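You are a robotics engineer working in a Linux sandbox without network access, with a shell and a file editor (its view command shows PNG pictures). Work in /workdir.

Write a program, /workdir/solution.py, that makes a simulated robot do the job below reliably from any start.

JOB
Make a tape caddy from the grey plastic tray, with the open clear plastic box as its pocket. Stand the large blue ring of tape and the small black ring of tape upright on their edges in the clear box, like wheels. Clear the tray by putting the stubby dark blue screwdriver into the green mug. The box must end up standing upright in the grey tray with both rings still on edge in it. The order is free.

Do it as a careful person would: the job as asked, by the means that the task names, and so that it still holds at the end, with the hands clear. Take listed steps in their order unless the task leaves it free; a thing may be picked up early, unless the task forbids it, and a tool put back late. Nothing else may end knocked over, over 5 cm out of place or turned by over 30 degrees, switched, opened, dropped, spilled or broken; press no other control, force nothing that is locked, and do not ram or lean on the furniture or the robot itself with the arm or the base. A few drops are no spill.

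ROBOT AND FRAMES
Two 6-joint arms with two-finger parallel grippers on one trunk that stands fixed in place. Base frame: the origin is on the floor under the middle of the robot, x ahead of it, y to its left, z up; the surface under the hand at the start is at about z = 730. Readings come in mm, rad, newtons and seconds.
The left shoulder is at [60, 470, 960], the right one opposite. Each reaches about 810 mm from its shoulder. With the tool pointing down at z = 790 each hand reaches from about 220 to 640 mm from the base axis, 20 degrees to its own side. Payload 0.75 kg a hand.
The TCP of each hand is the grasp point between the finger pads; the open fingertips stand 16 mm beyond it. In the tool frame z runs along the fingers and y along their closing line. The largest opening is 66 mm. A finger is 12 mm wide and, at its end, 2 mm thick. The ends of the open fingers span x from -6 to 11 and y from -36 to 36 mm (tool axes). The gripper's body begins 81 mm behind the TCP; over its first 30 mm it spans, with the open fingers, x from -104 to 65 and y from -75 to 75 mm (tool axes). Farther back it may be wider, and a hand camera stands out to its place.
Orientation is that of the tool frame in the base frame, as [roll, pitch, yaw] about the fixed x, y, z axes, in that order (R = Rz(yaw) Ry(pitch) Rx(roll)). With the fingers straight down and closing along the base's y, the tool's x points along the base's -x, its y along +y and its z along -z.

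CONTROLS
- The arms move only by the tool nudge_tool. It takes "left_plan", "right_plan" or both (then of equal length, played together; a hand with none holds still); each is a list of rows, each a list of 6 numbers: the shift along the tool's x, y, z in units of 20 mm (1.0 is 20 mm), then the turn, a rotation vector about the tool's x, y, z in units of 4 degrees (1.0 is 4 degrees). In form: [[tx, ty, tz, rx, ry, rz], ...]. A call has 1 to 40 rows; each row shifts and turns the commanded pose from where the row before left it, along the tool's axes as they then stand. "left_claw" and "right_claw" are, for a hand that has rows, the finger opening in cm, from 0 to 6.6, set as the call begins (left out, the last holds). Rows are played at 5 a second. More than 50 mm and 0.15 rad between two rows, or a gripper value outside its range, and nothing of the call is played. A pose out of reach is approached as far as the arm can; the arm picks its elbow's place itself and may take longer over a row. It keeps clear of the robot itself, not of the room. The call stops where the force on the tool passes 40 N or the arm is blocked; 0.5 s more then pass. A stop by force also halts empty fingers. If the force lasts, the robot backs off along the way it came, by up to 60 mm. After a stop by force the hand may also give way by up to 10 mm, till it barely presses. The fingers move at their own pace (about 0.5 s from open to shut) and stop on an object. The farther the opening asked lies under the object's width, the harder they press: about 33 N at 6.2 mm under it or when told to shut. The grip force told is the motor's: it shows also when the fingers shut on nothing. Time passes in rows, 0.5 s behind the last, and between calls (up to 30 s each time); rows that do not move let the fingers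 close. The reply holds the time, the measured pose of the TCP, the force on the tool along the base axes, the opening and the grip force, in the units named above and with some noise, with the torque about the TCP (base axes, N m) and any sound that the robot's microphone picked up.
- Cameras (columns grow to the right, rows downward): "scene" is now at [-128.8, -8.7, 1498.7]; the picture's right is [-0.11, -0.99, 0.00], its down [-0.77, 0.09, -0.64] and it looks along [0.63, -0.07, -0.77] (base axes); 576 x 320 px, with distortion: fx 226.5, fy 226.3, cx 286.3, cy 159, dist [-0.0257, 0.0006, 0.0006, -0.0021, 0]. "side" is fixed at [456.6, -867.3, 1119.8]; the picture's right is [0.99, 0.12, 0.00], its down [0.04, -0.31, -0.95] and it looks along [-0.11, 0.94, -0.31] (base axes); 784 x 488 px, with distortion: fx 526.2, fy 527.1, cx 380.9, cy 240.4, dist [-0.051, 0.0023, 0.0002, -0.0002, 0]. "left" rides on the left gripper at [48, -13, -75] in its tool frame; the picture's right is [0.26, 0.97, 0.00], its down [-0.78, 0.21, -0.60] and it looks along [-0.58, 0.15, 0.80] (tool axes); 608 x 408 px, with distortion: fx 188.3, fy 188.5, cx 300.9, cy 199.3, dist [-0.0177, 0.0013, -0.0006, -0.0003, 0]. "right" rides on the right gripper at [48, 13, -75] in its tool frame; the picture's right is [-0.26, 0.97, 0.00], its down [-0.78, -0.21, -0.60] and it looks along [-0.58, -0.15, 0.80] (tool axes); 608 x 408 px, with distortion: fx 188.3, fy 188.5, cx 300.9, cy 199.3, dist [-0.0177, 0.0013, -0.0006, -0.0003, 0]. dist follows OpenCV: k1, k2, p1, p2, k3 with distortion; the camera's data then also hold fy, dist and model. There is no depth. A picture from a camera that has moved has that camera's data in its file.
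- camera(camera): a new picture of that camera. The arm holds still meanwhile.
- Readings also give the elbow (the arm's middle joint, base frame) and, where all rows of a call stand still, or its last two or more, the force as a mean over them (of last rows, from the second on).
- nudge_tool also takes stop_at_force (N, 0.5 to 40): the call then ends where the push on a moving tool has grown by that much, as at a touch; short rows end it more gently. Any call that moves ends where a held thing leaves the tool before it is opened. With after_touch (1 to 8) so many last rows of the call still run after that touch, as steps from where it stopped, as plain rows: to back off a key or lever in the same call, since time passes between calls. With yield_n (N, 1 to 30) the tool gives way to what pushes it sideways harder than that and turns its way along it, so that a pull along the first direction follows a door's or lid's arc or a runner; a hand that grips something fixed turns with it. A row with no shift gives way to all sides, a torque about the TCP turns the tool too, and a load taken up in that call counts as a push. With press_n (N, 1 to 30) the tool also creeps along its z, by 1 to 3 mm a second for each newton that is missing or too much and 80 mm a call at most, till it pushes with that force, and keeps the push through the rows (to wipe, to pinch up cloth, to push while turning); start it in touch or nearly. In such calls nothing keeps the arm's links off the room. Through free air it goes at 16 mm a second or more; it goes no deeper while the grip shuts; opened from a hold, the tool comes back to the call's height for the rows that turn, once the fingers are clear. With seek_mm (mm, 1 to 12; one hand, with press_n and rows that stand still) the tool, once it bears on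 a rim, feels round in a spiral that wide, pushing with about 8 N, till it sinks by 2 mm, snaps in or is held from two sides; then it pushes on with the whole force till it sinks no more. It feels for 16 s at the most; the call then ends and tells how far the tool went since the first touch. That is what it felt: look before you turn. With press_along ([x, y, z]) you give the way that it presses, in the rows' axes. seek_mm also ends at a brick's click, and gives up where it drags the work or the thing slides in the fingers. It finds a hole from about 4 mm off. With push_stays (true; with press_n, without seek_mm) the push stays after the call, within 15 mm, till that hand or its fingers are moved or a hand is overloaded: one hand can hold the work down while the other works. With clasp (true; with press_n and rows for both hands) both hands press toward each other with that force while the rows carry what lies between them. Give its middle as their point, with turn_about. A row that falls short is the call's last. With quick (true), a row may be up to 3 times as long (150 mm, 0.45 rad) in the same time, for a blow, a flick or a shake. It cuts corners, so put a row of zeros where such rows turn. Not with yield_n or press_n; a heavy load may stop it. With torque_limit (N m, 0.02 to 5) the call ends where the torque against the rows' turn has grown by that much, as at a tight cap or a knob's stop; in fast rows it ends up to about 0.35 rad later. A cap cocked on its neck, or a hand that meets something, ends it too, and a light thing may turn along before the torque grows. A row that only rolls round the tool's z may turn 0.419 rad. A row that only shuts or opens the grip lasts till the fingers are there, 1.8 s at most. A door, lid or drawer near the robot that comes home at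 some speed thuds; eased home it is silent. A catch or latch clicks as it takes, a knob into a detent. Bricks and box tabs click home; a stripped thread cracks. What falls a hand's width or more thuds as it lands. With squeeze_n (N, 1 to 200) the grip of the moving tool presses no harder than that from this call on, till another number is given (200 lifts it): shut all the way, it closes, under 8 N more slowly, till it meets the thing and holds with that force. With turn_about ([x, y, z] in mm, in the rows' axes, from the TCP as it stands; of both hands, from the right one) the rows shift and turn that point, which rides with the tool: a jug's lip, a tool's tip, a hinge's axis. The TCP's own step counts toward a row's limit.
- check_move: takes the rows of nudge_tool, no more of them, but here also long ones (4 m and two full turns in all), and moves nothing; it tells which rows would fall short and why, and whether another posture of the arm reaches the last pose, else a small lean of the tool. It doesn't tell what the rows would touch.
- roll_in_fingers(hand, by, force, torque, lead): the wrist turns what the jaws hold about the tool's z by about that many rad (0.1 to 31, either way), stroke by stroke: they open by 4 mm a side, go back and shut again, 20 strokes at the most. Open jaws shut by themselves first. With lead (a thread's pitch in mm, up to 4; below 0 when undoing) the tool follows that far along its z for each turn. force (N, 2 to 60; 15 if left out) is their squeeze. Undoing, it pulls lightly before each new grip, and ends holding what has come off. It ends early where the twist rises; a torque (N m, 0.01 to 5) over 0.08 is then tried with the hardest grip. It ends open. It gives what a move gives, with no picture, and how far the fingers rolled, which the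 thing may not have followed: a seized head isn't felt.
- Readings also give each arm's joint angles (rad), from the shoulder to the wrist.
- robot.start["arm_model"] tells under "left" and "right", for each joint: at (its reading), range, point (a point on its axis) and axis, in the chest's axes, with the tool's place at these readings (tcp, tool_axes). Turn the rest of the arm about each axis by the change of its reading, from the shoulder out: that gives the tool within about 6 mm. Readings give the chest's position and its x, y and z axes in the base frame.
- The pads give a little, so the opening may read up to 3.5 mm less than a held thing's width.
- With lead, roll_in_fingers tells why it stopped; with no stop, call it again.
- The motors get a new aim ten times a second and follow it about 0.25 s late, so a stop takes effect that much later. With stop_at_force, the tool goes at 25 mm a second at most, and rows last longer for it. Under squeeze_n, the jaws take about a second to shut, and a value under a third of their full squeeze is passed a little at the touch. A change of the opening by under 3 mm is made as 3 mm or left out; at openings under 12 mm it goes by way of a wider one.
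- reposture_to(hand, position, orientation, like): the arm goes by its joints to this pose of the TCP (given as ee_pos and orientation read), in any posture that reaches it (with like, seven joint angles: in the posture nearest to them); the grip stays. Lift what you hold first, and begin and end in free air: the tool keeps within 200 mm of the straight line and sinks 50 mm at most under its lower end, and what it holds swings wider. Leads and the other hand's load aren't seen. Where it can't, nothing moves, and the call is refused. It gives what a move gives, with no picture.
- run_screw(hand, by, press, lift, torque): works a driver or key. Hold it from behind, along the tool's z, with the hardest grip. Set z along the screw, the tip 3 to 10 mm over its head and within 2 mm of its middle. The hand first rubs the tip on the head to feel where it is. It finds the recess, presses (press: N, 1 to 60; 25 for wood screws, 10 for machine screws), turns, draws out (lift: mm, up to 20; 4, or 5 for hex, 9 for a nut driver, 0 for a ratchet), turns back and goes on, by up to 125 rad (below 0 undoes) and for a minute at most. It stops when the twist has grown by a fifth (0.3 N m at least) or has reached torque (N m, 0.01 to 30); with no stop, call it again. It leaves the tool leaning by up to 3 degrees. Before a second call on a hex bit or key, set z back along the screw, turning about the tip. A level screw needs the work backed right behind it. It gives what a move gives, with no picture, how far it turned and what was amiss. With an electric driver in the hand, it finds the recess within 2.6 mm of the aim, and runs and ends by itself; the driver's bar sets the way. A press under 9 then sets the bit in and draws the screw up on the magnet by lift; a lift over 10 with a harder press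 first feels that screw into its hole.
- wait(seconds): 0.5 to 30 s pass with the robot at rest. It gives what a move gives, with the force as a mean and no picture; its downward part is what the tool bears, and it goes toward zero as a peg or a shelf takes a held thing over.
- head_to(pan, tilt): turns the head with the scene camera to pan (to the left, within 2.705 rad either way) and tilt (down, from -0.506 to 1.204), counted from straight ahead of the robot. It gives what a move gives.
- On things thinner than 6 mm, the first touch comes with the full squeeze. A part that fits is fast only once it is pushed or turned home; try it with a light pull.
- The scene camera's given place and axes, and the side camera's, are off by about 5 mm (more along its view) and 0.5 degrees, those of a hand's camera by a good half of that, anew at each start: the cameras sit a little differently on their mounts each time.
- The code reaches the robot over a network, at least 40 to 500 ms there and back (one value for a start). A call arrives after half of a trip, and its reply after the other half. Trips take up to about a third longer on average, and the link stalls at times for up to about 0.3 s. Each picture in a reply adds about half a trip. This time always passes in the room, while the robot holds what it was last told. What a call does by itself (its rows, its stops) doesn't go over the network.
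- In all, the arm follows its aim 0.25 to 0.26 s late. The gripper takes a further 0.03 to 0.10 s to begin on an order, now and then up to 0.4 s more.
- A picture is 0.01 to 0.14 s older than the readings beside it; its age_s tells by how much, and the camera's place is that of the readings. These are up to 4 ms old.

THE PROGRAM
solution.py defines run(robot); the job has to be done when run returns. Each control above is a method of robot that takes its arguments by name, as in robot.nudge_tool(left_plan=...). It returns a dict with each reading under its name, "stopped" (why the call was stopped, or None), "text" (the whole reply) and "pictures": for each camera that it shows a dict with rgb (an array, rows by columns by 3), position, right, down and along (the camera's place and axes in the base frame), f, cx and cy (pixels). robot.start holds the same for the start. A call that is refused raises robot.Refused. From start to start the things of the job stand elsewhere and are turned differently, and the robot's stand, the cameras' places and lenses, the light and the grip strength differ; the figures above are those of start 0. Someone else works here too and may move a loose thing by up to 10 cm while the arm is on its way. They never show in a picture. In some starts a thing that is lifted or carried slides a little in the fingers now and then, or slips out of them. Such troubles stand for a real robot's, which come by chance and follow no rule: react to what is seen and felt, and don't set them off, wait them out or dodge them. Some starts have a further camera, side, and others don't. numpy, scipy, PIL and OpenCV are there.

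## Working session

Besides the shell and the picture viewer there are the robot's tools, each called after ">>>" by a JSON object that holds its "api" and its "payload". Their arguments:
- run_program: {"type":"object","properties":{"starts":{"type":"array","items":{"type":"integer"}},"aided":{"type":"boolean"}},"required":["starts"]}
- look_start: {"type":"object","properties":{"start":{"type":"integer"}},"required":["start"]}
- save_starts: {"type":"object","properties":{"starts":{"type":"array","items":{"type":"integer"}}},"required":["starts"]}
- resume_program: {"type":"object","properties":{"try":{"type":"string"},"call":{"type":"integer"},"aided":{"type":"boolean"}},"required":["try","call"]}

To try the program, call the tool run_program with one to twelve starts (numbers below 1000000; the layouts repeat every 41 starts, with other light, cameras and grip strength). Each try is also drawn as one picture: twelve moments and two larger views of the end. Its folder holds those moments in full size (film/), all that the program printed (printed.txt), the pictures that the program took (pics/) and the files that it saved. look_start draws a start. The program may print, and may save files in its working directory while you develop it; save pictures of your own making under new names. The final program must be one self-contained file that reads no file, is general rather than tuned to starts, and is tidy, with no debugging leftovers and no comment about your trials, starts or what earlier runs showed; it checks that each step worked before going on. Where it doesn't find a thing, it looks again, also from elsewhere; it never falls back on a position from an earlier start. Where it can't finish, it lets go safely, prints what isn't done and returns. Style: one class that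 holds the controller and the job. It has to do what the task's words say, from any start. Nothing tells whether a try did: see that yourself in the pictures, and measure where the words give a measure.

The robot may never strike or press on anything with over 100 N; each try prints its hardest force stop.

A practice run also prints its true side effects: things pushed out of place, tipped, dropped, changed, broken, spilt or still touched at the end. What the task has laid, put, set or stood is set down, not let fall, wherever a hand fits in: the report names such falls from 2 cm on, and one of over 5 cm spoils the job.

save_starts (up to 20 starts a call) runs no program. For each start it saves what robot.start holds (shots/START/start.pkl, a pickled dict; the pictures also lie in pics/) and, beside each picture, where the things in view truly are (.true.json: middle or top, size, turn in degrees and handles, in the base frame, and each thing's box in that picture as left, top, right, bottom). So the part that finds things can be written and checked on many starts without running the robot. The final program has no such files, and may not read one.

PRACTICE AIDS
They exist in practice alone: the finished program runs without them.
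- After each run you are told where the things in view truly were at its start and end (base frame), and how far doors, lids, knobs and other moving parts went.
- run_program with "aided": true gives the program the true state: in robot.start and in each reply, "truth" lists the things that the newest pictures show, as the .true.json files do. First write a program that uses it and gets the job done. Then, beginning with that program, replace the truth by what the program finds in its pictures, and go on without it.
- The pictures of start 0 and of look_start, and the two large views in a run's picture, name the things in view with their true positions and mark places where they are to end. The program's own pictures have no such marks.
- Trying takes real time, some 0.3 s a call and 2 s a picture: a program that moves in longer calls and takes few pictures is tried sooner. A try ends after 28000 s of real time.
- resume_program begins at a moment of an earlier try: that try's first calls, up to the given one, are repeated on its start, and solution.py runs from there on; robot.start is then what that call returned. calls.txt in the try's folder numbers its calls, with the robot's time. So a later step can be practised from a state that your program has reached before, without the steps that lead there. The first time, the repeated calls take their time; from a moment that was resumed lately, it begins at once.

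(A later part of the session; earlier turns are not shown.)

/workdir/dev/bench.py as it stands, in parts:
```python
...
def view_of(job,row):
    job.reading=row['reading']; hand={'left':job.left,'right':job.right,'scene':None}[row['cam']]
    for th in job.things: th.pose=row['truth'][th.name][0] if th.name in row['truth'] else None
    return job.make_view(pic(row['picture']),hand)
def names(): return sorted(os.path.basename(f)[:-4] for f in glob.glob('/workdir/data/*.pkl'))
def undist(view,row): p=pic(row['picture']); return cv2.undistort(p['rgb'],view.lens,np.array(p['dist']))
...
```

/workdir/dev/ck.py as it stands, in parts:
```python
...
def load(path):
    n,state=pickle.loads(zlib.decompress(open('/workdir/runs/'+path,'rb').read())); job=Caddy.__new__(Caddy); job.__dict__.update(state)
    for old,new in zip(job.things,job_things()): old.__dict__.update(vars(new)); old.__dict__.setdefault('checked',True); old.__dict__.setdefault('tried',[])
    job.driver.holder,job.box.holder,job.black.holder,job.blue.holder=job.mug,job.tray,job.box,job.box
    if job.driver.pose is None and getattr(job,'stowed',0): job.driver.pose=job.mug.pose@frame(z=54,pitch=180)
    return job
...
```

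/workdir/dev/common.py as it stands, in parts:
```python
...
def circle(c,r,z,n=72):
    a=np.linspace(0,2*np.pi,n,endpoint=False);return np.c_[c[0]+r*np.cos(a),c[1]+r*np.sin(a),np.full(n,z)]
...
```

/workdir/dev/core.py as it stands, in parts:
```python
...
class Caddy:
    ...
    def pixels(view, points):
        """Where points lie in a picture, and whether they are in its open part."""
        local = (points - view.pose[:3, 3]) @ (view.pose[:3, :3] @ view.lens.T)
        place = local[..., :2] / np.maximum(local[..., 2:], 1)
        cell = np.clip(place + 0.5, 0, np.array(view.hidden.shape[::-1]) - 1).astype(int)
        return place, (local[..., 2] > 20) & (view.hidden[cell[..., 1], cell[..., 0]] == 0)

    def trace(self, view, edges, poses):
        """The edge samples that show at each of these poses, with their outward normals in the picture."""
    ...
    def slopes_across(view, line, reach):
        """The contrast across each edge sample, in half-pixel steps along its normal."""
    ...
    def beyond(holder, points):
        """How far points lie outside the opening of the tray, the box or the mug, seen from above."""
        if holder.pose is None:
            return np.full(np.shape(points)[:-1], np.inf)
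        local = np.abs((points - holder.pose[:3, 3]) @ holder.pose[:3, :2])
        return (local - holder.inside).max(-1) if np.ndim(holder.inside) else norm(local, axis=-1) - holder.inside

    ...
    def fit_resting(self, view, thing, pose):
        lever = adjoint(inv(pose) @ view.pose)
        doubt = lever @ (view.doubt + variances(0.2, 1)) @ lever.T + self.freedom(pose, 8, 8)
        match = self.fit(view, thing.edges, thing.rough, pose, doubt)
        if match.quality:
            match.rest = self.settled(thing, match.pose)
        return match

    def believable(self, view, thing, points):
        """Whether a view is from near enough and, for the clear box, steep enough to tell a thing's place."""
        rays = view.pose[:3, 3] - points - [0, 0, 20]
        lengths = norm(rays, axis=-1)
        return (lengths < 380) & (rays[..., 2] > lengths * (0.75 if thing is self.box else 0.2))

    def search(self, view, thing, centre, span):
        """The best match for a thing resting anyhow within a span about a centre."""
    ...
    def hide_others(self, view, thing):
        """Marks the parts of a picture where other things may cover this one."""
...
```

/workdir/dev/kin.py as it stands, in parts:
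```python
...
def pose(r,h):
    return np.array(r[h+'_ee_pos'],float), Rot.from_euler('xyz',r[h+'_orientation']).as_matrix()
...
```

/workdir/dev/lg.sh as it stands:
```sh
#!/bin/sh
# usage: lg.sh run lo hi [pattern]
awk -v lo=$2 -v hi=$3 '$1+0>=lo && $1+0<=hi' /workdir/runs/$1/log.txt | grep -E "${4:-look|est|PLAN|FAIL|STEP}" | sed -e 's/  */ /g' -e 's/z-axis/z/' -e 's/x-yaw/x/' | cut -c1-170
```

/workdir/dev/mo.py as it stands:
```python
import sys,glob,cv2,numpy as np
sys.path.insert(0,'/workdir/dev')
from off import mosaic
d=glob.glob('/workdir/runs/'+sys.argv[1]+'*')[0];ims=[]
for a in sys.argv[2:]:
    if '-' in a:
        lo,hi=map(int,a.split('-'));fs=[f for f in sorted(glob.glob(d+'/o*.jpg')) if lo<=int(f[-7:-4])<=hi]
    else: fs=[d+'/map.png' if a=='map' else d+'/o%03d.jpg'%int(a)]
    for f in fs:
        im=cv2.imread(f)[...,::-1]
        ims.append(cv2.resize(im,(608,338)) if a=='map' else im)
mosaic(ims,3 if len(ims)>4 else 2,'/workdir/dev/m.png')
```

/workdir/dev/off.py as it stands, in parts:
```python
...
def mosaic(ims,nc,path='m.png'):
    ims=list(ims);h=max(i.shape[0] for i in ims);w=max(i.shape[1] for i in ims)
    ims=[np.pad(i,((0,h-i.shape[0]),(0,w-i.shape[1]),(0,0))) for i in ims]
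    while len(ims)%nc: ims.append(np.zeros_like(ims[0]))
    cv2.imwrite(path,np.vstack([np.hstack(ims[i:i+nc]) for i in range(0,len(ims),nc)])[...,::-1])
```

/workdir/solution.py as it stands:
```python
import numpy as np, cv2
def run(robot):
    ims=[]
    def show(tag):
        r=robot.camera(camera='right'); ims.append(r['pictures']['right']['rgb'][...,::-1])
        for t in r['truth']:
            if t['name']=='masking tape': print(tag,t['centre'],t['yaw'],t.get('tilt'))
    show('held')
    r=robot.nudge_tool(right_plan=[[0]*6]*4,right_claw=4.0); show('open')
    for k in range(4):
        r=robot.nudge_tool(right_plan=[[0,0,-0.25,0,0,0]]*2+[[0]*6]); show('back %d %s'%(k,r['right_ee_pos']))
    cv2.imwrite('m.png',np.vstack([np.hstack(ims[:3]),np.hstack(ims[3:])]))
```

```bash
cd /workdir/dev; python3 - <<'EOF'
import pickle,numpy as np
L=pickle.load(open('/workdir/runs/016_start22/log.pkl','rb'))
rows=L[174][1]['right_plan']; print(np.round(rows,2))
open('/workdir/solution.py','w').write('''
import numpy as np, cv2
ROWS=%r
def run(robot):
    ims=[]
    def show(tag):
        r=robot.camera(camera='right'); ims.append(r['pictures']['right']['rgb'][...,::-1])
        print(tag,[(t['centre'],t['yaw'],t.get('tilt')) for t in r['truth'] if t['name'] in ('masking tape','spares box','insulating tape') and 'centre' in t])
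    r=robot.nudge_tool(right_plan=[[0]*6]*4,right_claw=4.0); print(r['right_ee_pos'])
    for a,b in ((0,2),(2,3),(3,4),(4,5),(5,6),(6,11)):
        r=robot.nudge_tool(right_plan=ROWS[a:b]); show('%%d %%s'%%(b,r['right_ee_pos']))
    cv2.imwrite('m.png',np.vstack([np.hstack(ims[:3]),np.hstack(ims[3:])]))
'''%rows)
EOF
```

```text
[[ 1.02  1.09 -0.52 -0.36  0.23 -0.42]
 [ 0.   -0.01 -0.21  0.02  0.01 -0.  ]
 [-0.02  0.01 -0.33  0.   -0.02 -0.  ]
 [-0.02  0.01 -0.42  0.   -0.02 -0.  ]
 [-0.02  0.01 -0.46  0.   -0.02 -0.  ]
 [-0.02  0.01 -0.46  0.   -0.02 -0.01]
 [-0.02  0.01 -0.42  0.   -0.02 -0.  ]
 [-0.02  0.01 -0.33  0.   -0.01 -0.  ]
 [-0.01  0.   -0.21  0.   -0.01 -0.  ]
 [-0.    0.   -0.07  0.   -0.   -0.  ]
 [-0.    0.    0.   -0.    0.    0.  ]]
```

>>> {"api": "resume_program", "payload": {"try": "016_start22", "call": 172, "aided": true}}

```text
start 22: the program ran to its end; ended at 440 s after 13 calls; force stops 0; side effects: none; picture: runs/018_start22/film.png
truly, at the start (base frame, mm): masking tape middle [443.0, 54.0, 742.0], turned 13.0 degrees; spares box top [402.0, -189.0, 734.0], turned -10.0 degrees; insulating tape middle [547.0, -356.0, 739.0], turned -23.0 degrees; stubby screwdriver middle [660.0, -150.0, 750.0], turned 180.0 degrees; mug middle [485.0, 277.0, 777.0], turned 178.0 degrees; spares box middle [402.0, -189.0, 760.0], turned -10.0 degrees; ball tray top [660.0, -150.0, 734.0], turned -90.0 degrees; sponge middle [595.0, 130.0, 746.0]; ball tube cap middle [710.0, 70.0, 868.0], turned 180.0 degrees; lid middle [400.0, -450.0, 748.0], turned 180.0 degrees; ball tube middle [710.0, 70.0, 797.0], turned 180.0 degrees
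truly, at the end (base frame, mm): masking tape middle [652.0, -140.0, 792.0], turned 179.0 degrees; spares box top [649.0, -152.0, 738.0], turned 179.0 degrees; insulating tape middle [613.0, -164.0, 769.0], turned -2.0 degrees; mug middle [485.0, 277.0, 777.0], turned 178.0 degrees; spares box middle [649.0, -152.0, 764.0], turned 179.0 degrees; ball tray top [664.0, -150.0, 734.0], turned -90.0 degrees; ball tray middle [664.0, -150.0, 746.0], turned -90.0 degrees; usb stick middle [636.0, -325.0, 734.0], turned -110.0 degrees; ball tube cap middle [710.0, 70.0, 868.0], turned 180.0 degrees; ball tube middle [710.0, 70.0, 797.0], turned 180.0 degrees; wooden riser middle [867.0, 12.0, 809.0], turned 180.0 degrees; plastic tub middle [867.0, 12.0, 956.0], turned 180.0 degrees; sponge middle [595.0, 130.0, 746.0]; gamepad plug middle [723.0, -561.0, 742.0], turned 13.0 degrees; lid middle [400.0, -450.0, 748.0], turned 180.0 degrees; table tennis ball middle [992.0, -70.0, 1046.0], turned 44.0 degrees
truly, parts that move: top pedestal drawer slides from 0 (shut) to 455 (open) mm: 0 at the start, 0 to 0 on the way, 0 at the end
[694.3, -154.3, 826.9]
2 [692.9, -156.8, 831.9] [([651.0, -140.0, 792.0], 179.0, 90), ([613.0, -164.0, 769.0], -2.0, 90), ([649.0, -152.0, 764.0], 179.0, 0)]
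3 [691.2, -162.5, 834.6] [([652.0, -140.0, 792.0], 179.0, 90), ([613.0, -164.0, 769.0], -2.0, 90), ([649.0, -152.0, 764.0], 179.0, 0)]
4 [688.0, -168.7, 837.9] [([652.0, -140.0, 792.0], 179.0, 90), ([613.0, -164.0, 769.0], -2.0, 90), ([649.0, -152.0, 764.0], 179.0, 0)]
5 [684.9, -177.8, 842.3] [([652.0, -140.0, 792.0], 179.0, 90), ([613.0, -164.0, 769.0], -2.0, 90), ([649.0, -152.0, 764.0], 179.0, 0)]
6 [681.4, -185.8, 846.0] [([652.0, -140.0, 792.0], 179.0, 90), ([613.0, -164.0, 769.0], -2.0, 90), ([649.0, -152.0, 764.0], 179.0, 0)]
11 [673.6, -203.2, 854.5] [([652.0, -140.0, 792.0], 179.0, 90), ([613.0, -164.0, 769.0], -2.0, 90), ([649.0, -152.0, 764.0], 179.0, 0)]
```

```bash
cd /workdir/dev; ./lg.sh 016_start18 138 162 "glide|travel|fingers|FAIL|look" | cut -c1-140; echo; ./lg.sh 016_start21 147 168 "glide|fingers|FAIL" | cut -c1-140
```

```text
138 glide r [ 468.7 -385.5 822.8] az30 tilt12 xz0.2 err [-0.2 -0.6 0.7] [ 0.3 -0.4 0.2] n1 F [-2.2 0.5 -9.4] w 17.9
139 look r [] HELD 0.94/0.5 n1 rot[ 0.9 1.6 -0.4] sh[-1.5 0.6 -2.2] w17.9 blu 0.95/0.6
142 travel r [ 602.3 -179.9 872.7] az-6 tilt22 xz0.4 err [ 0.3 -1.8 -6.8] q [ 32 60 43 -15 62 -136] rows 95 w 17.9
143 look r ['box'] HELD 1.00/0.5 n1 rot[-0.3 0.6 0.1] sh[ 0.1 0.1 -0.7] w17.9 tra 0.94/0.6 blu~ 0.98/0.8 [box?45 0.77/0.5] box 0.75/0.5
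145 glide r [ 602.3 -179.8 858.1] az-6 tilt22 xz0.4 err [-0.5 0.3 -5. ] [-0.4 -0.2 -0.4] n2 F [10.8 6.6 -5.2] w 17.9
148 glide r [ 602.3 -179.8 840.1] az-6 tilt22 xz0.4 err [2.4 1.9 5.1] [0.6 0.7 0.3] n3 F [15. 9.9 -6.5] w 17.9
150 glide r [ 602.3 -179.8 820.1] az-6 tilt22 xz0.4 err [4.3 1.9 5.7] [0.6 0.9 0.4] n2 F [11.8 8.9 -7.6] w 17.9
150 PLACE FAILED something is in the way of the black ring
151 glide r [ 606.7 -177.8 860.8] az-4 tilt23 xz0.4 err [ 1.5 0.7 -0. ] [ 0. -0. 0.2] n1 F [-2.7 -1.6 -9.2] w 17.9
152 look r [] HELD 1.00/0.5 n1 rot[ 0. 0.3 -0.2] sh[-0.1 -0. -0.1] w17.9 tra 0.96/0.6 blu~ 0.98/0.6 mug~ 0.77/0.4 box 0.80/0.5
153 travel r [ 602.6 -179.5 872.1] az-6 tilt21 xz0.4 err [-1.3 -1.3 0.5] q [ 32 59 42 -14 63 -136] rows 5 w 17.9
154 look r ['box'] HELD 1.00/0.5 n1 rot[-0.1 0.3 0. ] sh[-0.1 -0.2 0.1] w17.9 tra 0.95/0.6 blu~ 1.00/1.0 mug~ 0.74/0.4 [box?45 0.00/0.0] box
156 glide r [ 602.6 -179.6 858.3] az-6 tilt21 xz0.4 err [ 2. -0.3 4.7] [-0.1 0.2 0.2] n2 F [ 5.7 2.7 -4.1] w 17.9
159 glide r [ 602.6 -179.6 840.3] az-6 tilt21 xz0.4 err [0.1 0.7 1.1] [0.3 0.1 0. ] n3 F [ 4.5 3.6 -7.2] w 17.9
161 glide r [ 602.6 -179.6 820.3] az-6 tilt21 xz0.4 err [-0.4 -0.6 1.2] [0.1 0.3 0.4] n2 F [27.4 16.1 -5.5] w 17.9

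153 glide r [ 645.6 -135.9 852.2] az7 tilt39 xz0.6 err [ 0.1 -0.7 1.5] [-0.2 0.3 -0.1] n3 F [26.9 18.6 -5.4] w 18.3
156 glide r [ 645.6 -135.9 834.2] az7 tilt39 xz0.6 err [1.8 1.1 6.4] [-0.2 0.2 0.2] n3 F [-3.4 -1.9 -9.6] w 18.3
156 PLACE FAILED something is in the way of the black ring
157 glide r [ 647.4 -134.7 875.6] az7 tilt39 xz0.6 err [ 1.8 -0.3 4. ] [0.2 0.6 0.3] n1 F [-2.4 -0.5 -9.1] w 18.3
163 glide r [ 648.6 -164. 856.4] az2 tilt29 xz0.5 err [-0.5 0.2 1.3] [ 0.1 -0.2 -0.1] n3 F [-2. -0.7 -9. ] w 18.3
165 glide r [ 648.6 -164. 838.4] az2 tilt29 xz0.5 err [-0.5 -0.9 -1.6] [-0.2 -0.3 0.2] n2 F [-12.8 -9. 2.9] w 18.3
166 glide r [ 648.6 -164. 818.4] az2 tilt29 xz0.5 err [0.4 0.1 1.4] [-0.1 -0.2 -0.1] n1 F [1.7 0.2 4.2] w 18.3
168 glide r [ 648.6 -164. 798.4] az2 tilt29 xz0.5 err [0.6 0.5 0.2] [-0.1 0.3 -0.1] n2 F [-5.4 -3. 4.3] w 18.3
```

```bash
cd /workdir/dev; ./lg.sh 016_start25 26 70 "PLAN|glide|fingers|FAIL|HELD" | cut -c1-140; echo; ./lg.sh 016_start25 190 260 "PLAN|fingers|FAIL|look|STEP" | cut -c1-150
```

```text
 27 PLAN screwdriver right table hold 0 cost 3.62 [ 637. -151.2 754.6] az18 tilt30 xz0.5 cpu 16
 31 glide r [ 619.4 -157.2 789.4] az20 tilt30 xz0.5 err [-0.9 -0.7 -1. ] [-0.1 -0.1 -0.2] n2 F [-22.2 -12.6 4.3] w 66.1
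 33 glide r [ 624. -155.6 777.2] az20 tilt30 xz0.5 err [-0.6 0.1 1.7] [-0.1 -0. 0.1] n1 F [-23. -12.6 4.2] w 53.9
 34 glide r [ 636.1 -151.2 754.6] az20 tilt30 xz0.5 err [1.6 0.4 3.5] [ 0.2 0.1 -0.2] n1 F [-25.7 -13.3 7.3] w 53.9
 35 fingers 0 33.3 [ 638.4 -151. 756.9]
 36 glide r [ 638.4 -151. 791.9] az20 tilt29 xz0.5 err [-2.1 -1.3 -7.5] [-0.3 -1.1 0.1] n1 F [ 3.1 2. -8.6] w 33.3
 37 look r [] HELD 0.69/0.8 n1 rot[-0.6 1.3 1.4] sh[ 1.9 -0.7 0.9] w33.3 tra 0.98/0.5
 39 look r [] HELD 0.74/0.8 n1 rot[ 0.2 0.6 -0.1] sh[-0. -0.3 -0.2] w33.3 blu 1.00/0.4
 41 glide r [480.1 -21.1 759.8] az1 tilt26 xz0.4 err [1.5 5.6 3.7] [0.5 0.7 0. ] n2 F [-4. -5.8 -6.8] w 33.3
 41 PLACE FAILED something is in the way of the screwdriver
 42 glide r [481.6 -15.4 798.5] az2 tilt27 xz0.5 err [2.1 2.7 4.2] [ 0.6 0.7 -0.1] n1 F [13.5 18.7 -7.7] w 33.3
 43 look r [] HELD 0.79/0.8 n1 rot[ 0.2 -0.3 0.1] sh[-0.1 0. 0.1] w33.3 blu 1.00/0.4
 45 look r [] HELD 0.72/0.8 n1 rot[ 0.1 -0.3 0.1] sh[-0.1 0.1 0.4] w33.3
 47 glide r [480. -2. 760.] az19 tilt28 xz0.4 err [0.1 0. 1.2] [0.1 0.2 0.1] n2 F [ 9.8 11.8 -8.1] w 33.3
 48 glide r [480. -2. 752.] az19 tilt28 xz0.4 err [-0. 0.4 -0. ] [-0.1 -0.2 0.2] n1 F [ -9. -12. 5.1] w 33.3
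 49 fingers 54 54.2 [479.4 0.2 752.9]
 50 glide r [452.5 -9.2 805.7] az19 tilt28 xz0.4 err [1. 2.3 1.2] [0.6 0.5 0.3] n1 F [14.9 19.4 -8. ] w 54.5
 51 glide r [439. -13.9 852.1] az19 tilt28 xz0.4 err [-0.6 2.5 1.2] [ 0.4 0.2 -0.1] n1 F [12.3 16.6 -6.8] w 66.1
 53 glide r [439.1 -11.2 913.1] az20 tilt29 xz0.4 err [-0.9 -0.8 -1.2] [-0.1 -0.3 -0.1] n1 F [ 0.5 -0.2 -8.8] w 66.1
 53 PLAN screwdriver left final hold 1 cost 2.47 [429. -0.8 751.4] az-1 tilt30 xz0.5 cpu 28
 60 glide l [407.4 2. 786.1] az-2 tilt30 xz0.5 err [-2. -0.7 0.8] [-0. 0. 0.7] n2 F [-8.1 18. 3.9] w 66.1
 62 glide l [414.6 2. 773.9] az-2 tilt30 xz0.5 err [-0.7 -0.8 0.3] [ 0.1 -0. -0.6] n1 F [-10. 16.3 5.2] w 36.0
 63 glide l [427.6 1.5 751.4] az-2 tilt30 xz0.5 err [-0.1 0. -1.1] [ 0.1 -0.3 -0.3] n1 F [-9.5 15.4 6. ] w 36.0
 64 fingers 0 4.9 [428.8 0.9 749.6]
 65 glide l [428.8 0.9 784.6] az-2 tilt30 xz0.5 err [ 1.1 -1.5 1.2] [-0.1 0.1 0.2] n1 F [ 8.5 -16.7 -10.5] w 4.9
 66 look l [] HELD 0.76/0.7 n1 rot[-0.8 2.8 0.9] sh[ 1.8 -0.8 3.3] w4.9
 67 PLACE FAILED the screwdriver slipped out of the fingers
 67 FAILED the screwdriver slipped out of the fingers
 69 PLAN screwdriver left final hold 1 cost 4.07 [386.3 18. 752. ] az7 tilt25 xz0.4 cpu 31

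192 look r ['box'] HELD 0.81/0.5 n1 rot[0.1 0.8 0. ] sh[0. 0.2 0. ] w18.0 [box?45 0.00/0.0] [box?130 0.00/0.0] [box?310 0.00/0.0]
194 look r ['box'] HELD 0.96/0.5 n1 rot[ 3. -0.5 -2.3] sh[-0.3 -0.1 0.6] w17.4 tra 0.98/0.6 bla 0.98/1.0 [box?45 0.70/1.0] box 0.69/1.0
196 look r ['box'] HELD 0.78/0.5 n1 rot[-0.2 -0.1 0.1] sh[-0. 0.2 0.1] w17.4 [box?45 0.00/0.0] [box?130 0.00/0.0] [box?310 0.00/0.0]
206 fingers 40 40.3 [ 648.6 -168.9 830.8]
209 look r ['blu'] tra 0.91/0.6 blu* 0.82/0.8 box 0.60/0.4
209 STEP black ring
211 look r ['bla'] tra 0.88/0.9 (blu 0.58/1.0) [bla?130 0.53/0.7] [bla?310 0.77/0.6] box 0.77/0.9
213 look r ['bla'] tra 0.71/0.9 blu 0.66/1.0 [bla?45 0.00/0.0] [bla?130 0.70/0.6] bla* 0.70/0.6 box 0.69/0.8
213 PLAN black ring right table hold 2 cost 14.53 [ 639.2 -211.5 771.8] az80 tilt57 xz-0.8 cpu 59
216 look r ['bla'] tra 0.88/0.6 blu~ 0.76/0.6 (bla 0.05/1.0) [bla?45 0.55/0.9] [bla?130 0.55/0.9] [bla?310 0.56/0.9]
219 look r ['bla'] tra 0.89/0.6 blu~ 0.76/0.5 (bla 0.05/1.0) [bla?45 0.48/0.8] [bla?130 0.48/0.8] [bla?310 0.43/0.8]
219 FAILED the black ring is not where it was
220 STEP black ring
222 look r ['bla'] tra 0.99/0.8 (blu 0.62/1.0) blu 0.62/1.0 (bla 0.40/1.0) [bla?45 0.48/1.0] [bla?130 0.35/1.0] [bla?310 0.57/1.0] box 0.64/0.6
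224 look r ['bla'] tra 0.92/0.9 blu 1.00/1.0 (bla 0.25/1.0) [bla?45 0.44/1.0] [bla?130 0.44/1.0] [bla?310 0.44/1.0] box 0.63/0.8
226 look r ['bla'] (tra 0.52/0.5) (blu 0.61/0.9) blu 0.61/0.9 (bla 0.33/1.0) [bla?45 0.42/1.0] [bla?130 0.38/1.0] [bla?310 0.39/1.0] box 0.60/0.5
228 look s ['bla'] tra~ 0.95/0.8 (blu 0.52/1.0) (bla 0.58/0.5) [bla?45 0.49/0.6] [bla?130 0.74/1.0] bla* 0.74/1.0 mug~ 0.64/1.0 box~ 0.75/0.5
231 look r ['bla'] tra 0.90/0.4 blu 0.89/0.6 (bla 0.57/1.0) [bla?45 0.56/1.0] [bla?130 1.00/0.5] [bla?310 1.00/0.5] box 0.75/0.5
234 look r ['bla'] tra 0.92/0.6 blu 0.99/0.9 (bla 0.25/1.0) [bla?45 0.48/0.9] [bla?130 0.69/1.0] [bla?310 0.70/1.0] bla* 0.70/1.0 box 0.61/0.6
234 PLAN black ring right table hold 1 cost 14.23 [ 605.3 -222. 784.2] az66 tilt69 xz0.6 cpu 69
236 look r ['bla'] tra 0.83/0.7 blu 0.75/0.7 (bla 0.08/1.0) [bla?45 0.00/0.0] [bla?130 0.52/1.0] [bla?310 0.60/1.0] box~ 0.58/0.4
236 FAILED the black ring is not where it was
237 STEP black ring
239 look r ['bla'] tra 0.90/0.8 blu 0.75/0.8 (bla 0.18/1.0) [bla?45 0.42/1.0] [bla?130 0.52/1.0] [bla?310 0.45/1.0] box 0.80/0.5
241 look r ['bla'] tra 0.91/0.6 (blu 0.58/0.8) (bla 0.39/1.0) [bla?45 0.43/1.0] [bla?130 0.40/1.0] [bla?310 0.38/1.0] box 0.68/0.6
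244 look r ['bla'] tra 0.79/0.6 blu 0.75/0.9 (bla 0.15/1.0) [bla?45 0.25/1.0] [bla?130 0.65/1.0] [bla?310 0.65/1.0] box 0.50/0.4
246 look s ['bla'] tra~ 0.98/0.8 (blu 0.51/1.0) (bla 0.48/0.8) [bla?45 0.67/1.0] [bla?130 0.73/1.0] bla* 0.73/1.0 mug~ 0.65/1.0 box~ 0.74/0.5
249 look r ['bla'] tra 0.99/0.7 blu 0.78/0.6 (bla 0.41/1.0) [bla?45 0.50/1.0] [bla?130 0.98/0.6] [bla?310 0.61/1.0] box 0.78/0.5
251 look r ['bla'] tra 0.98/0.7 (blu 0.50/0.8) [blu?45 0.48/0.7] [blu?130 0.50/0.8] (bla 0.30/1.0) [bla?45 0.54/1.0] [bla?130 0.98/0.6] [bla?310 0.98/
253 look r ['bla'] tra 0.98/0.4 blu 0.92/0.5 (bla 0.58/1.0) [bla?45 0.58/1.0] [bla?130 0.57/1.0] [bla?310 0.64/1.0] box 0.71/0.5
255 look r ['bla'] tra 0.90/0.6 (blu 0.58/0.7) (bla 0.48/0.6) [bla?45 0.48/0.9] [bla?130 0.98/0.5] [bla?310 0.98/0.5] box 0.78/0.4
257 look r ['bla'] tra 0.80/0.5 [bla?45 0.00/0.0] [bla?130 0.53/0.9] [bla?310 0.48/0.9]
260 look l ['bla'] (bla 0.62/0.8) [bla?45 0.00/0.0] bla~ 0.62/0.8
```

```bash
cd /workdir/dev; ./lg.sh 016_start25 160 190 "est|fingers" | tail -4 | cut -c1-150;  ./lg.sh 016_start25 206 215 "est" | cut -c1-150; ./lg.sh 016_start25 260 290 "look|est|STEP" | tail -7| cut -c1-150; python3 mo.py 016_start25 209 211 213 224 234 251
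```

```text
179 est [317.9 -25.1 742.5] z -50.2 0.0 x -15.7 | true [312.0, -24.0, 742.0] 71.0 0 [730.0, 755.0]
181 est [318.2 -25.2 742.6] z -5.2 0.0 x -15.4 | true [312.0, -24.0, 742.0] 71.0 0 [730.0, 755.0]
187 fingers 0 18.0 [299.5 -68.2 751.9]
189 est [318.8 -28.3 776.9] z 123.5 1.1 x 155.9 | true [312.0, -26.0, 776.0] 71.0 0 [763.0, 789.0]
209 est [ 626.2 -162.9 793.9] z -88.0 90.0 x 2.0 | true [618.0, -163.0, 793.0] -178.0 90 [714.0, 872.0]
211 est [ 606.2 -137.2 768.9] z 91.5 89.9 x 1.7 | true [598.0, -136.0, 769.0] -179.0 90 [735.0, 803.0]
213 est [ 640.9 -203.1 765. ] z -92.2 90.0 x 166.6 | true [598.0, -136.0, 769.0] -179.0 90 [735.0, 803.0]
283 est [671. -83.7 764.9] z 96.5 90.0 x 9.8 | true [598.0, -136.0, 769.0] -179.0 90 [735.0, 803.0]
283 STEP black ring
285 look r ['bla'] tra 0.98/0.7 (blu 0.50/0.8) [blu?45 0.51/0.8] [blu?130 0.51/0.8] (bla 0.26/1.0) [bla?45 0.44/1.0] [bla?130 0.98/0.6] bla* 0.98/0.6 
285 est [ 606.6 -138.5 769. ] z -88.8 90.0 x -112.3 | true [598.0, -136.0, 769.0] -179.0 90 [735.0, 803.0]
285 STEP blue ring
287 look r ['blu'] tra 0.92/0.9 blu 0.98/1.0 bla 0.99/0.7 box 0.74/0.8
287 est [ 626.1 -164.5 794.3] z -87.9 90.2 x 2.2 | true [618.0, -163.0, 793.0] -178.0 90 [714.0, 872.0]
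```

View /workdir/dev/m.png

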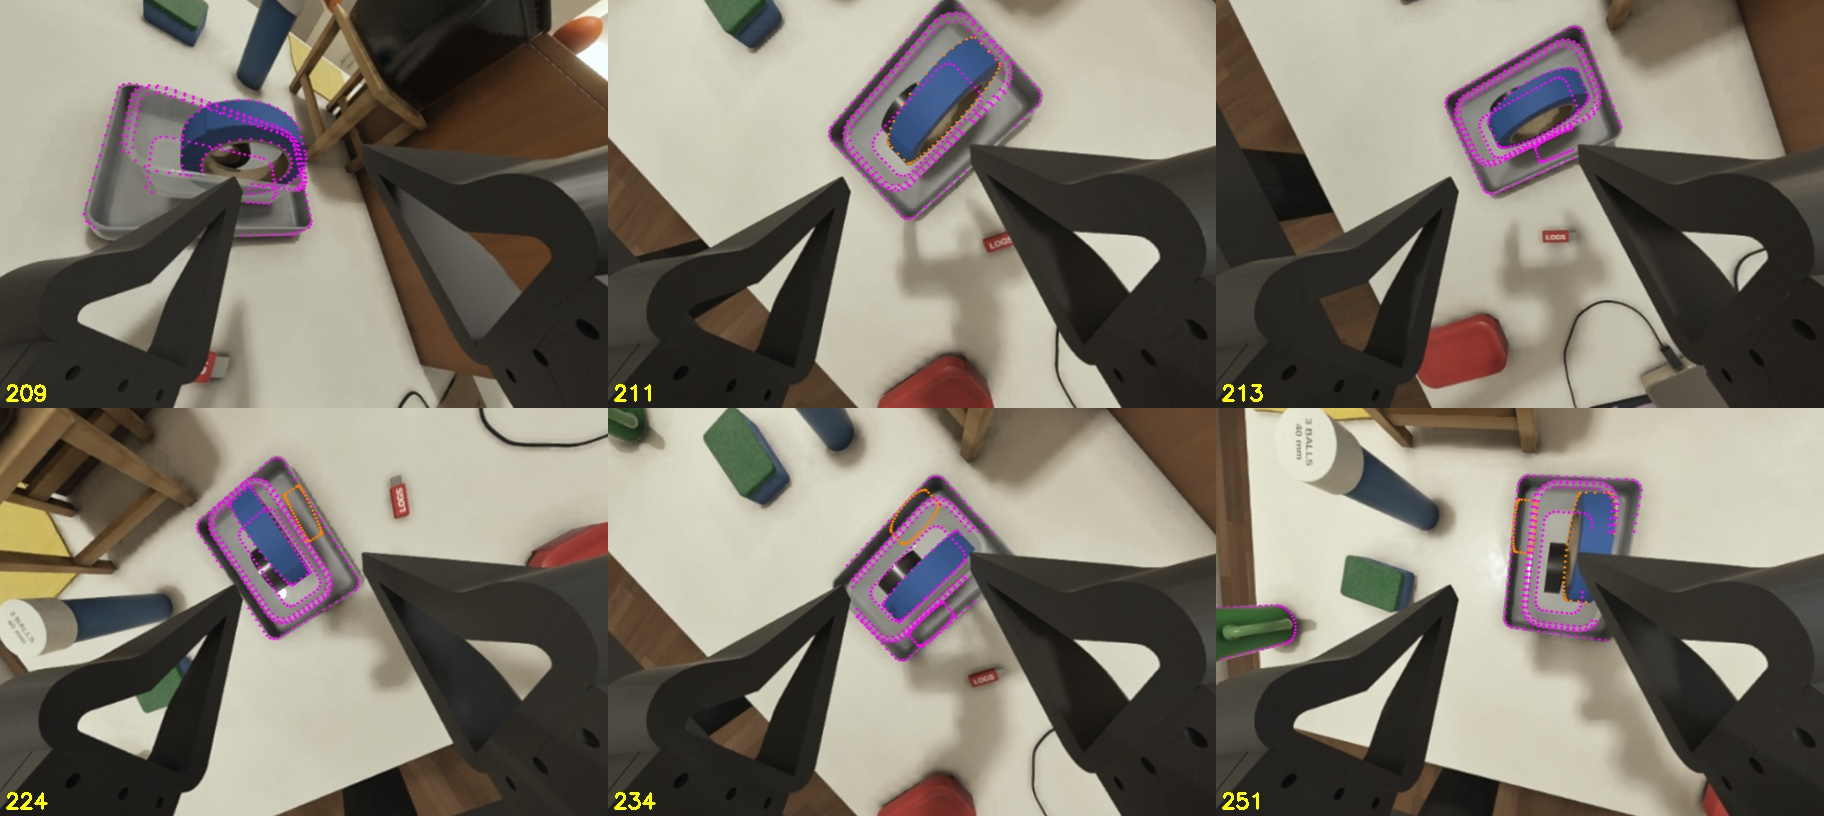

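```bash
cd /workdir/dev; cat bench.py; cat b1.py; ls *.pkl -la 2>/dev/null | head; df -h /workdir | tail -1
```

```text
"""Builds data/RUN.pkl: every picture of a run with a camera pose tied to the truth."""
import sys,os,pickle,glob,numpy as np,cv2
sys.path.insert(0,'/workdir/dev')
from core import *
from off import NAMES
def true_poses(tr):
    out={}
    for t in tr or []:
        for k,n in NAMES.items():
            if t['name']!=n or ('top' in t)!=(k=='tray'): continue
            c=np.array(t.get('centre',t.get('top')),float); y=t.get('yaw',0); tl=t.get('tilt',0) or 0; foot=t.get('foot_top_z',[730])[0]
            if k=='tray': out[k]=(frame(c[0],c[1],730,y+90),True)
            elif k=='mug': out[k]=(frame(c[0]-19*np.cos(np.radians(y)),c[1]-19*np.sin(np.radians(y)),730),tl<2)
            elif k=='box': out[k]=(frame(c[0],c[1],foot if foot<736 else c[2]-30.5,y),tl<2 and foot<736)
            elif k=='screwdriver': out[k]=(frame(*c,yaw=y+180,pitch=90),tl<3 and c[2]<752)
            else:
                r,w=(55.8,25) if 'blue' in k else (31,19)
                if tl<45 or tl>135: out[k]=(frame(*c),min(tl,180-tl)<2 and c[2]<730+w/2+9)
                else: out[k]=(frame(*c,yaw=y+90,pitch=90),abs(tl-90)<3 and c[2]<730+r+10)
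    return out
class Fake:
    def __init__(s,start): s.start=start
def pic(p): return {**p,'rgb':cv2.imdecode(p['rgb'],1)} if p['rgb'].ndim<3 else p
def build(run):
    L=pickle.load(open(run+'/log.pkl','rb')); job=Caddy(Fake(L[0][2])); rows=[]
    for n,(name,k,r) in enumerate(L):
        if 'right_ee_pos' in r: job.reading=r
        if name!='camera': continue
        cam=k['camera']; hand={'left':job.left,'right':job.right,'scene':None}[cam]; T=true_poses(r.get('truth'))
        view=job.make_view(pic(r['pictures'][cam]),hand)
        if hand and not hand.aligned and view.width>60: hand.aligned=job.calibrate_fingers(view)
        for th in job.things: th.pose=T[th.name][0] if th.name in T else None
        for th in (job.tray,job.blue,job.black,job.mug):
            if th.name not in T or not T[th.name][1] or (hand and view.width<62 and th is not job.tray): continue
            job.hide_others(view,th); m=job.fit_resting(view,th,th.pose)
            if m.quality<.75 or m.seen<.4:
                m=job.search(view,th,th.pose[:2,3],(30,30)) if len(rows)<14 else NO_MATCH
            if m.quality>.75 and m.seen>.4:
                P=th.pose.copy()
                free=np.array([.4,.4,.5]) if th is job.tray or abs(P[2,2])<.5 else np.array([.4,.4,200])
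                V=variances(free,.6)
                if abs(P[2,2])<.5: P=min([P@frame(pitch=a) for a in (0,180)],key=lambda Q:-Q[:3,2]@m.pose[:3,2]); V=variances(np.array([1,1,200]),.6)
                if th is job.tray: P=min([P@frame(yaw=a) for a in (0,180)],key=lambda Q:-Q[:3,0]@m.pose[:3,0])
                else: d=inv(P)@m.pose; P=P@frame(yaw=np.degrees(np.arctan2(d[1,0],d[0,0])))
                if P[:3,2]@m.pose[:3,2]<.9: continue
                lever=adjoint(inv(m.pose)@view.pose); wob=lever@variances(.15,.8)@lever.T+V; I=m.information*.3*m.quality**4
                W=np.linalg.solve(np.eye(6)+I@wob,I); sl=-lever@view.slopes; miss=m.pull-untwist(inv(m.pose)@P)
                job.sightings.append((view.slots,sl,miss+sl@job.errors[view.slots],W)); job.calibrate(); job.locate(view)
        rows.append(dict(n=n,cam=cam,picture=r['pictures'][cam],truth=T,reading={k:v for k,v in job.reading.items() if k not in('pictures','truth','text')},raw=r.get('truth')))
    start={k:v for k,v in L[0][2].items() if k!='truth'}
    pickle.dump(dict(start=start,errors=job.errors,covariance=job.covariance,whites=job.whites,rows=rows),open('/workdir/data/%s.pkl'%os.path.basename(run),'wb'))
    print(run,len(rows),len(job.sightings),flush=True)
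def load(name):
    D=pickle.load(open('/workdir/data/%s.pkl'%name,'rb')); job=Caddy(Fake(D['start'])); job.errors,job.covariance,job.whites=D['errors'],D['covariance'],D['whites']
    return job,D['rows']
def view_of(job,row):
    job.reading=row['reading']; hand={'left':job.left,'right':job.right,'scene':None}[row['cam']]
    for th in job.things: th.pose=row['truth'][th.name][0] if th.name in row['truth'] else None
    return job.make_view(pic(row['picture']),hand)
def names(): return sorted(os.path.basename(f)[:-4] for f in glob.glob('/workdir/data/*.pkl'))
def undist(view,row): p=pic(row['picture']); return cv2.undistort(p['rgb'],view.lens,np.array(p['dist']))
if __name__=='__main__':
    for r in sys.argv[1:]: build(r.rstrip('/'))
"""tracking / false-match benchmark: b1.py thing [false]"""
from bench import *
from multiprocessing import Pool
import core
def cases(nm,name,false,tweak=None):
    job,rows=load(nm); rng=np.random.default_rng(0); th=[t for t in job.things if t.name.startswith(name)][0]; out=[]
    if tweak: tweak(job,th)
    for r in rows:
        T=r['truth']
        if th.name not in T or not T[th.name][1]: continue
        P=T[th.name][0]; p=r['picture']; d=P[:3,3]+[0,0,20]-p['position']; scene=r['cam']=='scene'
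        if not scene and (norm(d)>330 or d@p['along']/norm(d)<.6): continue
        v=view_of(job,r); job.hide_others(v,th); l=job.trace(v,th.edges,P[None])
        if l.shown.mean()<.4: continue
        S=frame(*(P[:3,3]+[*rng.normal(0,2.5,2),0]),yaw=rng.normal(0,2))@rigid(P[:3,:3],np.zeros(3))
        m=job.fit_resting(v,th,S)
        if not m.quality: continue
        e=m.pose[:3,3]-P[:3,3]; k=0 if abs(P[2,2])>.5 else 2
        a=(np.degrees(np.arctan2(m.pose[1,k],m.pose[0,k])-np.arctan2(P[1,k],P[0,k]))+90)%180-90 if (k==2 or th.name in('box','tray')) else 0
        holder=th.name!='tray' and bool(job.within(job.tray,P[:3,3]))
        kind=('scene' if scene else 'hand')+('-in' if holder else '')+('-up' if 'ring' in th.name and k==2 else '')
        fq=se=-1
        if th.name=='box' and not scene and -d[2]/norm(d)<.77: kind+='-obl'
        if false and (scene or rng.random()<.35) and 'obl' not in kind:
            s=job.search(v,th,P[:2,3]+rng.normal(0,10,2),(130,130)); se=norm(s.pose[:2,3]-P[:2,3]) if s.quality else 99
            fits=[]; f0=job.fit_resting
            job.fit_resting=lambda *a:(fits.append(f0(*a)) or fits[-1])
            for c in (P[:2,3],P[:2,3]+[200,0],P[:2,3]+[0,200],P[:2,3]-[0,200]): job.search(v,th,c,(100,100))
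            del job.fit_resting
            fq=max([0]+[f.quality for f in fits if f.seen>.65 and norm(f.pose[:2,3]-P[:2,3])>(60 if th.name in('box','tray') else 30)])
        out.append((kind,nm,r['n'],m.quality,m.seen,norm(e[:2]),abs(a),fq,se))
    return out
def report(out,worst=3):
    for kind in sorted({o[0] for o in out}):
        o=[x for x in out if x[0]==kind]; A=np.array([x[3:] for x in o]); pc=lambda c,q:' '.join('%.2f'%x for x in np.percentile(A[:,c],q))
        print('%-11s n%3d Q'%(kind,len(o)),pc(0,[0,10,50]),'| err',pc(2,[50,90,100]),'| ang',pc(3,[50,90,100]),*(('| false',np.percentile(A[A[:,4]>=0,4],[50,90,100]).round(2),'miss %d/%d'%((A[:,5]>8).sum(),(A[:,4]>=0).sum()),[x[1][6:]+':%d'%x[2] for x in o if x[8]>8][:3]) if A[:,4].max()>=0 else ()),'|',' '.join('%s:%d'%(x[1].replace('_start','.'),x[2]) for x in sorted(o,key=lambda x:x[3])[:worst]))
def go(name,false=False,tweak=None):
    with Pool(2) as p: out=sum(p.starmap(cases,[(n,name,false,tweak) for n in names()]),[])
    report(out); return out
if __name__=='__main__':
    for n in sys.argv[1].split(','): print('==',n); go(n,len(sys.argv)>2)
-rw-r--r-- 1 agent agent 46884 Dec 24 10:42 cal0.pkl
-rw-r--r-- 1 agent agent 46884 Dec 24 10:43 cal1.pkl
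-rw-r--r-- 1 agent agent 46884 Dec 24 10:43 cal3.pkl
-rw-r--r-- 1 agent agent 46884 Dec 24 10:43 cal8.pkl
/dev/vda        252G  3.8G   78G   5% /
```

```bash
cd /workdir/dev; export OMP_NUM_THREADS=1; ls ../data; (python3 bench.py ../runs/016_start25 ../runs/016_start22 ../runs/016_start21 ../runs/016_start24 ../runs/016_start17 ../runs/016_start27 & python3 bench.py ../runs/016_start18 ../runs/015_start14 ../runs/015_start13 ../runs/015_start10 ../runs/015_start7 ../runs/016_start20; wait) 2>&1 | tail -12
cat > b3.py <<'EOF'
from bench import *
from multiprocessing import Pool
def tint(job,v,th,pose):
    l=job.trace(v,th.edges,pose[None]); p=(l.place-(2 if v.hand else 1)*l.normals*l.sign[:,None])[l.shown].round().astype(int)
    return np.median(v.channels[p[:,1],p[:,0],th.tint[0]])
def cases(nm,name):
    job,rows=load(nm); th=[t for t in job.things if t.name.startswith(name)][0]; out=[]; rng=np.random.default_rng(0)
    for r in rows:
        T=r['truth']; scene=r['cam']=='scene'
        if th.name not in T or not T[th.name][1]: continue
        P=T[th.name][0]
        if not scene and rng.random()<.5: continue
        v=view_of(job,r)
        if not scene and v.width<62: continue
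        job.hide_others(v,th); m=job.fit_resting(v,th,P); inb=job.beyond(job.box,P[:3,3])<0
        if m.seen>.4 and (scene or job.believable(v,th,P[:3,3])): out.append((('scene' if scene else 'hand')+'-in'*int(inb),nm,r['n'],m.quality,tint(job,v,th,m.pose)))
        if scene or rng.random()<.4:
            fits=[]; f0=job.fit_resting; job.fit_resting=lambda *a:(fits.append(f0(*a)) or fits[-1])
            for c in ((640,-180),(640,50),(400,-450)): job.search(v,th,c,(130,130))
            del job.fit_resting
            out+=[(('scene' if scene else 'hand')+'-false',nm,r['n'],f.quality,tint(job,v,th,f.pose)) for f in fits if f.seen>.45 and f.quality>th.sure-.12 and norm(f.pose[:2,3]-P[:2,3])>30]
    return out
with Pool(2) as p: out=sum(p.starmap(cases,[(n,sys.argv[1]) for n in names() if n>'013']),[])
for kind in sorted({o[0] for o in out}):
    o=[x for x in out if x[0]==kind]; A=np.array([x[3:] for x in o]); print(kind,len(o),'Q',np.percentile(A[:,0],[0,10,50,90,100]).round(2),'tint',np.percentile(A[:,1],[0,10,50,90,100]).round(1),[(x[1][9:],x[2],round(x[3],2),round(float(x[4]),1)) for x in sorted(o,key=lambda x:x[4]*(-1 if 'false' in kind else 1))[:4]])
EOF
time python3 b3.py black
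```

```text
010_start0.pkl
010_start1.pkl
011_start2.pkl
011_start3.pkl
011_start4.pkl
011_start5.pkl
011_start6.pkl
011_start7.pkl
011_start8.pkl
011_start9.pkl
../runs/016_start18 50 57
../runs/016_start25 84 102
../runs/015_start14 69 64
../runs/016_start22 48 51
../runs/015_start13 54 80
../runs/016_start21 53 63
../runs/015_start10 51 61
../runs/016_start24 48 53
../runs/015_start7 49 55
../runs/016_start17 47 50
../runs/016_start20 48 46
../runs/016_start27 53 56
hand 89 Q [0.86 0.93 0.99 1.   1.  ] tint [ 5.   6.1  7.7 10.1 11. ] [('13', 97, np.float64(1.0), 5.0), ('13', 95, np.float64(1.0), 5.3), ('17', 118, np.float64(0.86), 5.5), ('20', 19, np.float64(0.99), 5.6)]
hand-false 107 Q [0.58 0.59 0.66 0.84 0.99] tint [-0.2  2.3  5.7  9.   9.7] [('7', 20, np.float64(0.64), 9.7), ('25', 127, np.float64(0.58), 9.5), ('25', 127, np.float64(0.58), 9.5), ('10', 184, np.float64(0.58), 9.5)]
hand-in 20 Q [0.86 0.91 0.98 1.   1.  ] tint [ 7.2  8.   9.2 10.2 10.6] [('14', 209, np.float64(0.89), 7.2), ('25', 231, np.float64(1.0), 7.8), ('25', 253, np.float64(1.0), 8.0), ('25', 249, np.float64(0.98), 8.1)]
scene 13 Q [1. 1. 1. 1. 1.] tint [3.4 3.8 4.7 5.3 5.7] [('18', 4, np.float64(1.0), 3.4), ('24', 4, np.float64(1.0), 3.7), ('17', 4, np.float64(1.0), 4.1), ('13', 4, np.float64(1.0), 4.6)]
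scene-false 157 Q [0.59 0.63 0.73 0.79 0.88] tint [-0.   2.8  6.2  8.   9.5] [('25', 228, np.float64(0.84), 9.5), ('25', 246, np.float64(0.87), 9.1), ('25', 228, np.float64(0.8), 8.9), ('25', 246, np.float64(0.83), 8.9)]
scene-in 2 Q [0.91 0.91 0.92 0.92 0.92] tint [7.  7.1 7.2 7.3 7.3] [('25', 246, np.float64(0.91), 7.0), ('25', 228, np.float64(0.92), 7.3)]
real	0m54.565s
user	1m30.082s
sys	0m3.060s
```

```bash
cd /workdir/dev; export OMP_NUM_THREADS=1; sed -i "s/f.quality,tint(job,v,th,f.pose)) for f/f.quality,f.seen,*f.pose[:3,3].round()) for f/; s/m.quality,tint(job,v,th,m.pose)))/m.quality,m.seen,*m.pose[:3,3].round()))/" b3.py; python3 - <<'EOF'
s=open('b3.py').read(); i=s.index("print(kind,len(o)")
s=s[:i]+"print(kind,len(o),'Q',np.percentile(A[:,0],[0,10,50,90,100]).round(2)); print('   ',' | '.join('%s:%d %.2f/%.2f %d,%d,%d'%(x[1][9:],*x[2:]) for x in sorted({x[1:3]:x for x in sorted(o,key=lambda x:x[3]*(1 if 'false' in kind else -1))}.values(),key=lambda x:x[3]*(-1 if 'false' in kind else 1))[:12 if 'false' in kind else 3]))\n"
open('b3.py','w').write(s)
EOF
python3 b3.py black; python3 b3.py blue; python3 b3.py screw
```

```text
hand 89 Q [0.86 0.93 0.99 1.   1.  ]
    17:118 0.86/1.00 537,-432,760 | 13:142 0.86/1.00 533,-301,760 | 17:120 0.87/1.00 537,-431,760
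hand-false 107 Q [0.58 0.59 0.66 0.84 0.99]
    13:20 0.99/0.54 680,-143,743 | 27:163 0.99/0.52 701,-18,761 | 13:24 0.92/0.46 591,86,761 | 13:203 0.91/0.46 591,85,761 | 22:151 0.88/0.48 658,143,737 | 21:203 0.87/0.50 714,52,761 | 13:22 0.86/0.46 520,-252,760 | 7:163 0.85/0.58 559,177,740 | 10:25 0.83/0.48 588,40,761 | 24:22 0.83/0.46 534,143,761 | 7:22 0.80/0.50 649,69,761 | 17:144 0.79/0.67 689,-22,761
hand-in 20 Q [0.86 0.91 0.98 1.   1.  ]
    13:199 0.86/0.49 622,-126,769 | 14:209 0.89/1.00 615,-185,770 | 13:201 0.91/0.46 623,-126,769
scene 13 Q [1. 1. 1. 1. 1.]
    10:4 1.00/1.00 455,-357,738 | 13:4 1.00/1.00 540,-282,738 | 13:35 1.00/1.00 540,-282,739
scene-false 157 Q [0.59 0.63 0.73 0.79 0.88]
    25:4 0.88/1.00 745,86,733 | 7:4 0.87/1.00 747,83,734 | 25:246 0.87/1.00 611,-173,769 | 25:228 0.84/1.00 613,-173,768 | 24:4 0.79/1.00 539,154,763 | 21:4 0.79/1.00 589,153,762 | 18:4 0.78/1.00 539,104,763 | 14:4 0.78/1.00 537,108,763 | 27:4 0.78/1.00 587,58,763 | 10:4 0.78/1.00 587,106,761 | 22:4 0.77/1.00 750,73,765 | 13:35 0.77/1.00 707,70,762
scene-in 2 Q [0.91 0.91 0.92 0.92 0.92]
    25:246 0.91/1.00 603,-137,769 | 25:228 0.92/1.00 603,-137,769
hand 81 Q [0.89 0.97 1.   1.   1.  ]
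    20:6 0.89/1.00 394,-89,741 | 10:18 0.93/0.96 414,28,742 | 14:47 0.93/1.00 360,89,741
hand-false 4 Q [0.62 0.62 0.63 0.66 0.66]
    17:6 0.66/0.64 716,-23,785 | 25:255 0.64/1.00 661,78,786
hand-in 28 Q [0.42 0.49 0.64 0.98 1.  ]
    20:173 0.42/1.00 612,-214,794 | 10:184 0.46/0.88 668,-209,792 | 25:251 0.48/0.76 618,-164,793
scene 13 Q [0.97 0.98 0.99 1.   1.  ]
    24:4 0.97/1.00 277,37,740 | 13:35 0.98/1.00 466,-37,741 | 13:4 0.98/1.00 466,-37,741
scene-false 2 Q [0.59 0.59 0.6  0.61 0.61]
    17:4 0.61/1.00 772,-26,788 | 14:4 0.59/1.00 674,25,786
scene-in 2 Q [0.66 0.67 0.67 0.68 0.68]
    25:246 0.66/0.57 615,-164,792 | 25:228 0.68/0.57 615,-164,792
hand 58 Q [0.64 0.73 0.85 0.91 0.98]
    17:21 0.64/0.50 662,-250,750 | 20:21 0.67/0.94 613,-200,751 | 24:27 0.68/0.72 605,-148,749
hand-false 8 Q [0.5  0.52 0.56 0.64 0.76]
    13:20 0.76/0.46 699,-136,750 | 24:6 0.59/0.45 675,90,746 | 13:6 0.57/0.58 573,137,747 | 21:19 0.56/0.53 696,-169,750 | 14:25 0.53/0.66 665,70,747 | 25:25 0.52/0.66 662,115,747 | 21:24 0.50/0.54 607,85,747
scene 13 Q [0.65 0.7  0.78 0.81 0.83]
    24:4 0.65/1.00 609,-149,750 | 10:4 0.69/1.00 658,-199,750 | 22:4 0.72/1.00 658,-149,750
scene-false 27 Q [0.5  0.51 0.54 0.58 0.61]
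    27:4 0.61/0.78 567,36,746 | 24:4 0.61/1.00 755,57,746 | 14:4 0.60/1.00 754,4,745 | 25:4 0.57/1.00 660,-142,751 | 18:4 0.55/1.00 743,-2,746 | 22:4 0.55/1.00 709,-151,751 | 21:4 0.54/1.00 715,-159,750 | 20:4 0.54/1.00 658,-197,752 | 7:4 0.53/1.00 618,-181,751 | 13:35 0.52/1.00 680,-181,751 | 17:4 0.52/1.00 712,-248,750
```

```bash
cd /workdir/dev; export OMP_NUM_THREADS=1; cat > v3.py <<'EOF'
from bench import *
from off import mosaic
ims=[]
for a in sys.argv[2:]:
    nm,n=a.split(':'); job,rows=load([x for x in names() if x>'013' and x.endswith('start'+nm)][-1]); r=[r for r in rows if r['n']==int(n)][0]
    v=view_of(job,r); th=[t for t in job.things if t.name.startswith(sys.argv[1])][0]; job.hide_others(v,th); m=job.fit_resting(v,th,th.pose)
    l=job.trace(v,th.edges,m.pose[None]); c=job.slopes_across(v,l,0)[:,1]; K=4
    mid=job.pixels(v,m.pose[:3,3])[0].astype(int); x0,y0=np.clip(mid-60,0,[608-120,408-120])
    im=cv2.resize(undist(v,r)[y0:y0+120,x0:x0+120],None,fx=K,fy=K,interpolation=cv2.INTER_CUBIC)
    for u,s,k in zip(l.place,l.shown,c):
        if s: cv2.circle(im,tuple(((u-[x0,y0]+.5)*K).astype(int)),2,(0,255,0) if k>.8 else (255,255,0) if k>0 else (255,0,0),-1)
    cv2.putText(im,'%s %.2f'%(a,m.quality),(5,20),0,.6,(255,255,255),2); ims.append(im)
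mosaic(ims,3,'/workdir/dev/m.png')
EOF
python3 v3.py blue 20:173 10:184 25:251
```

```text
(no output)
```

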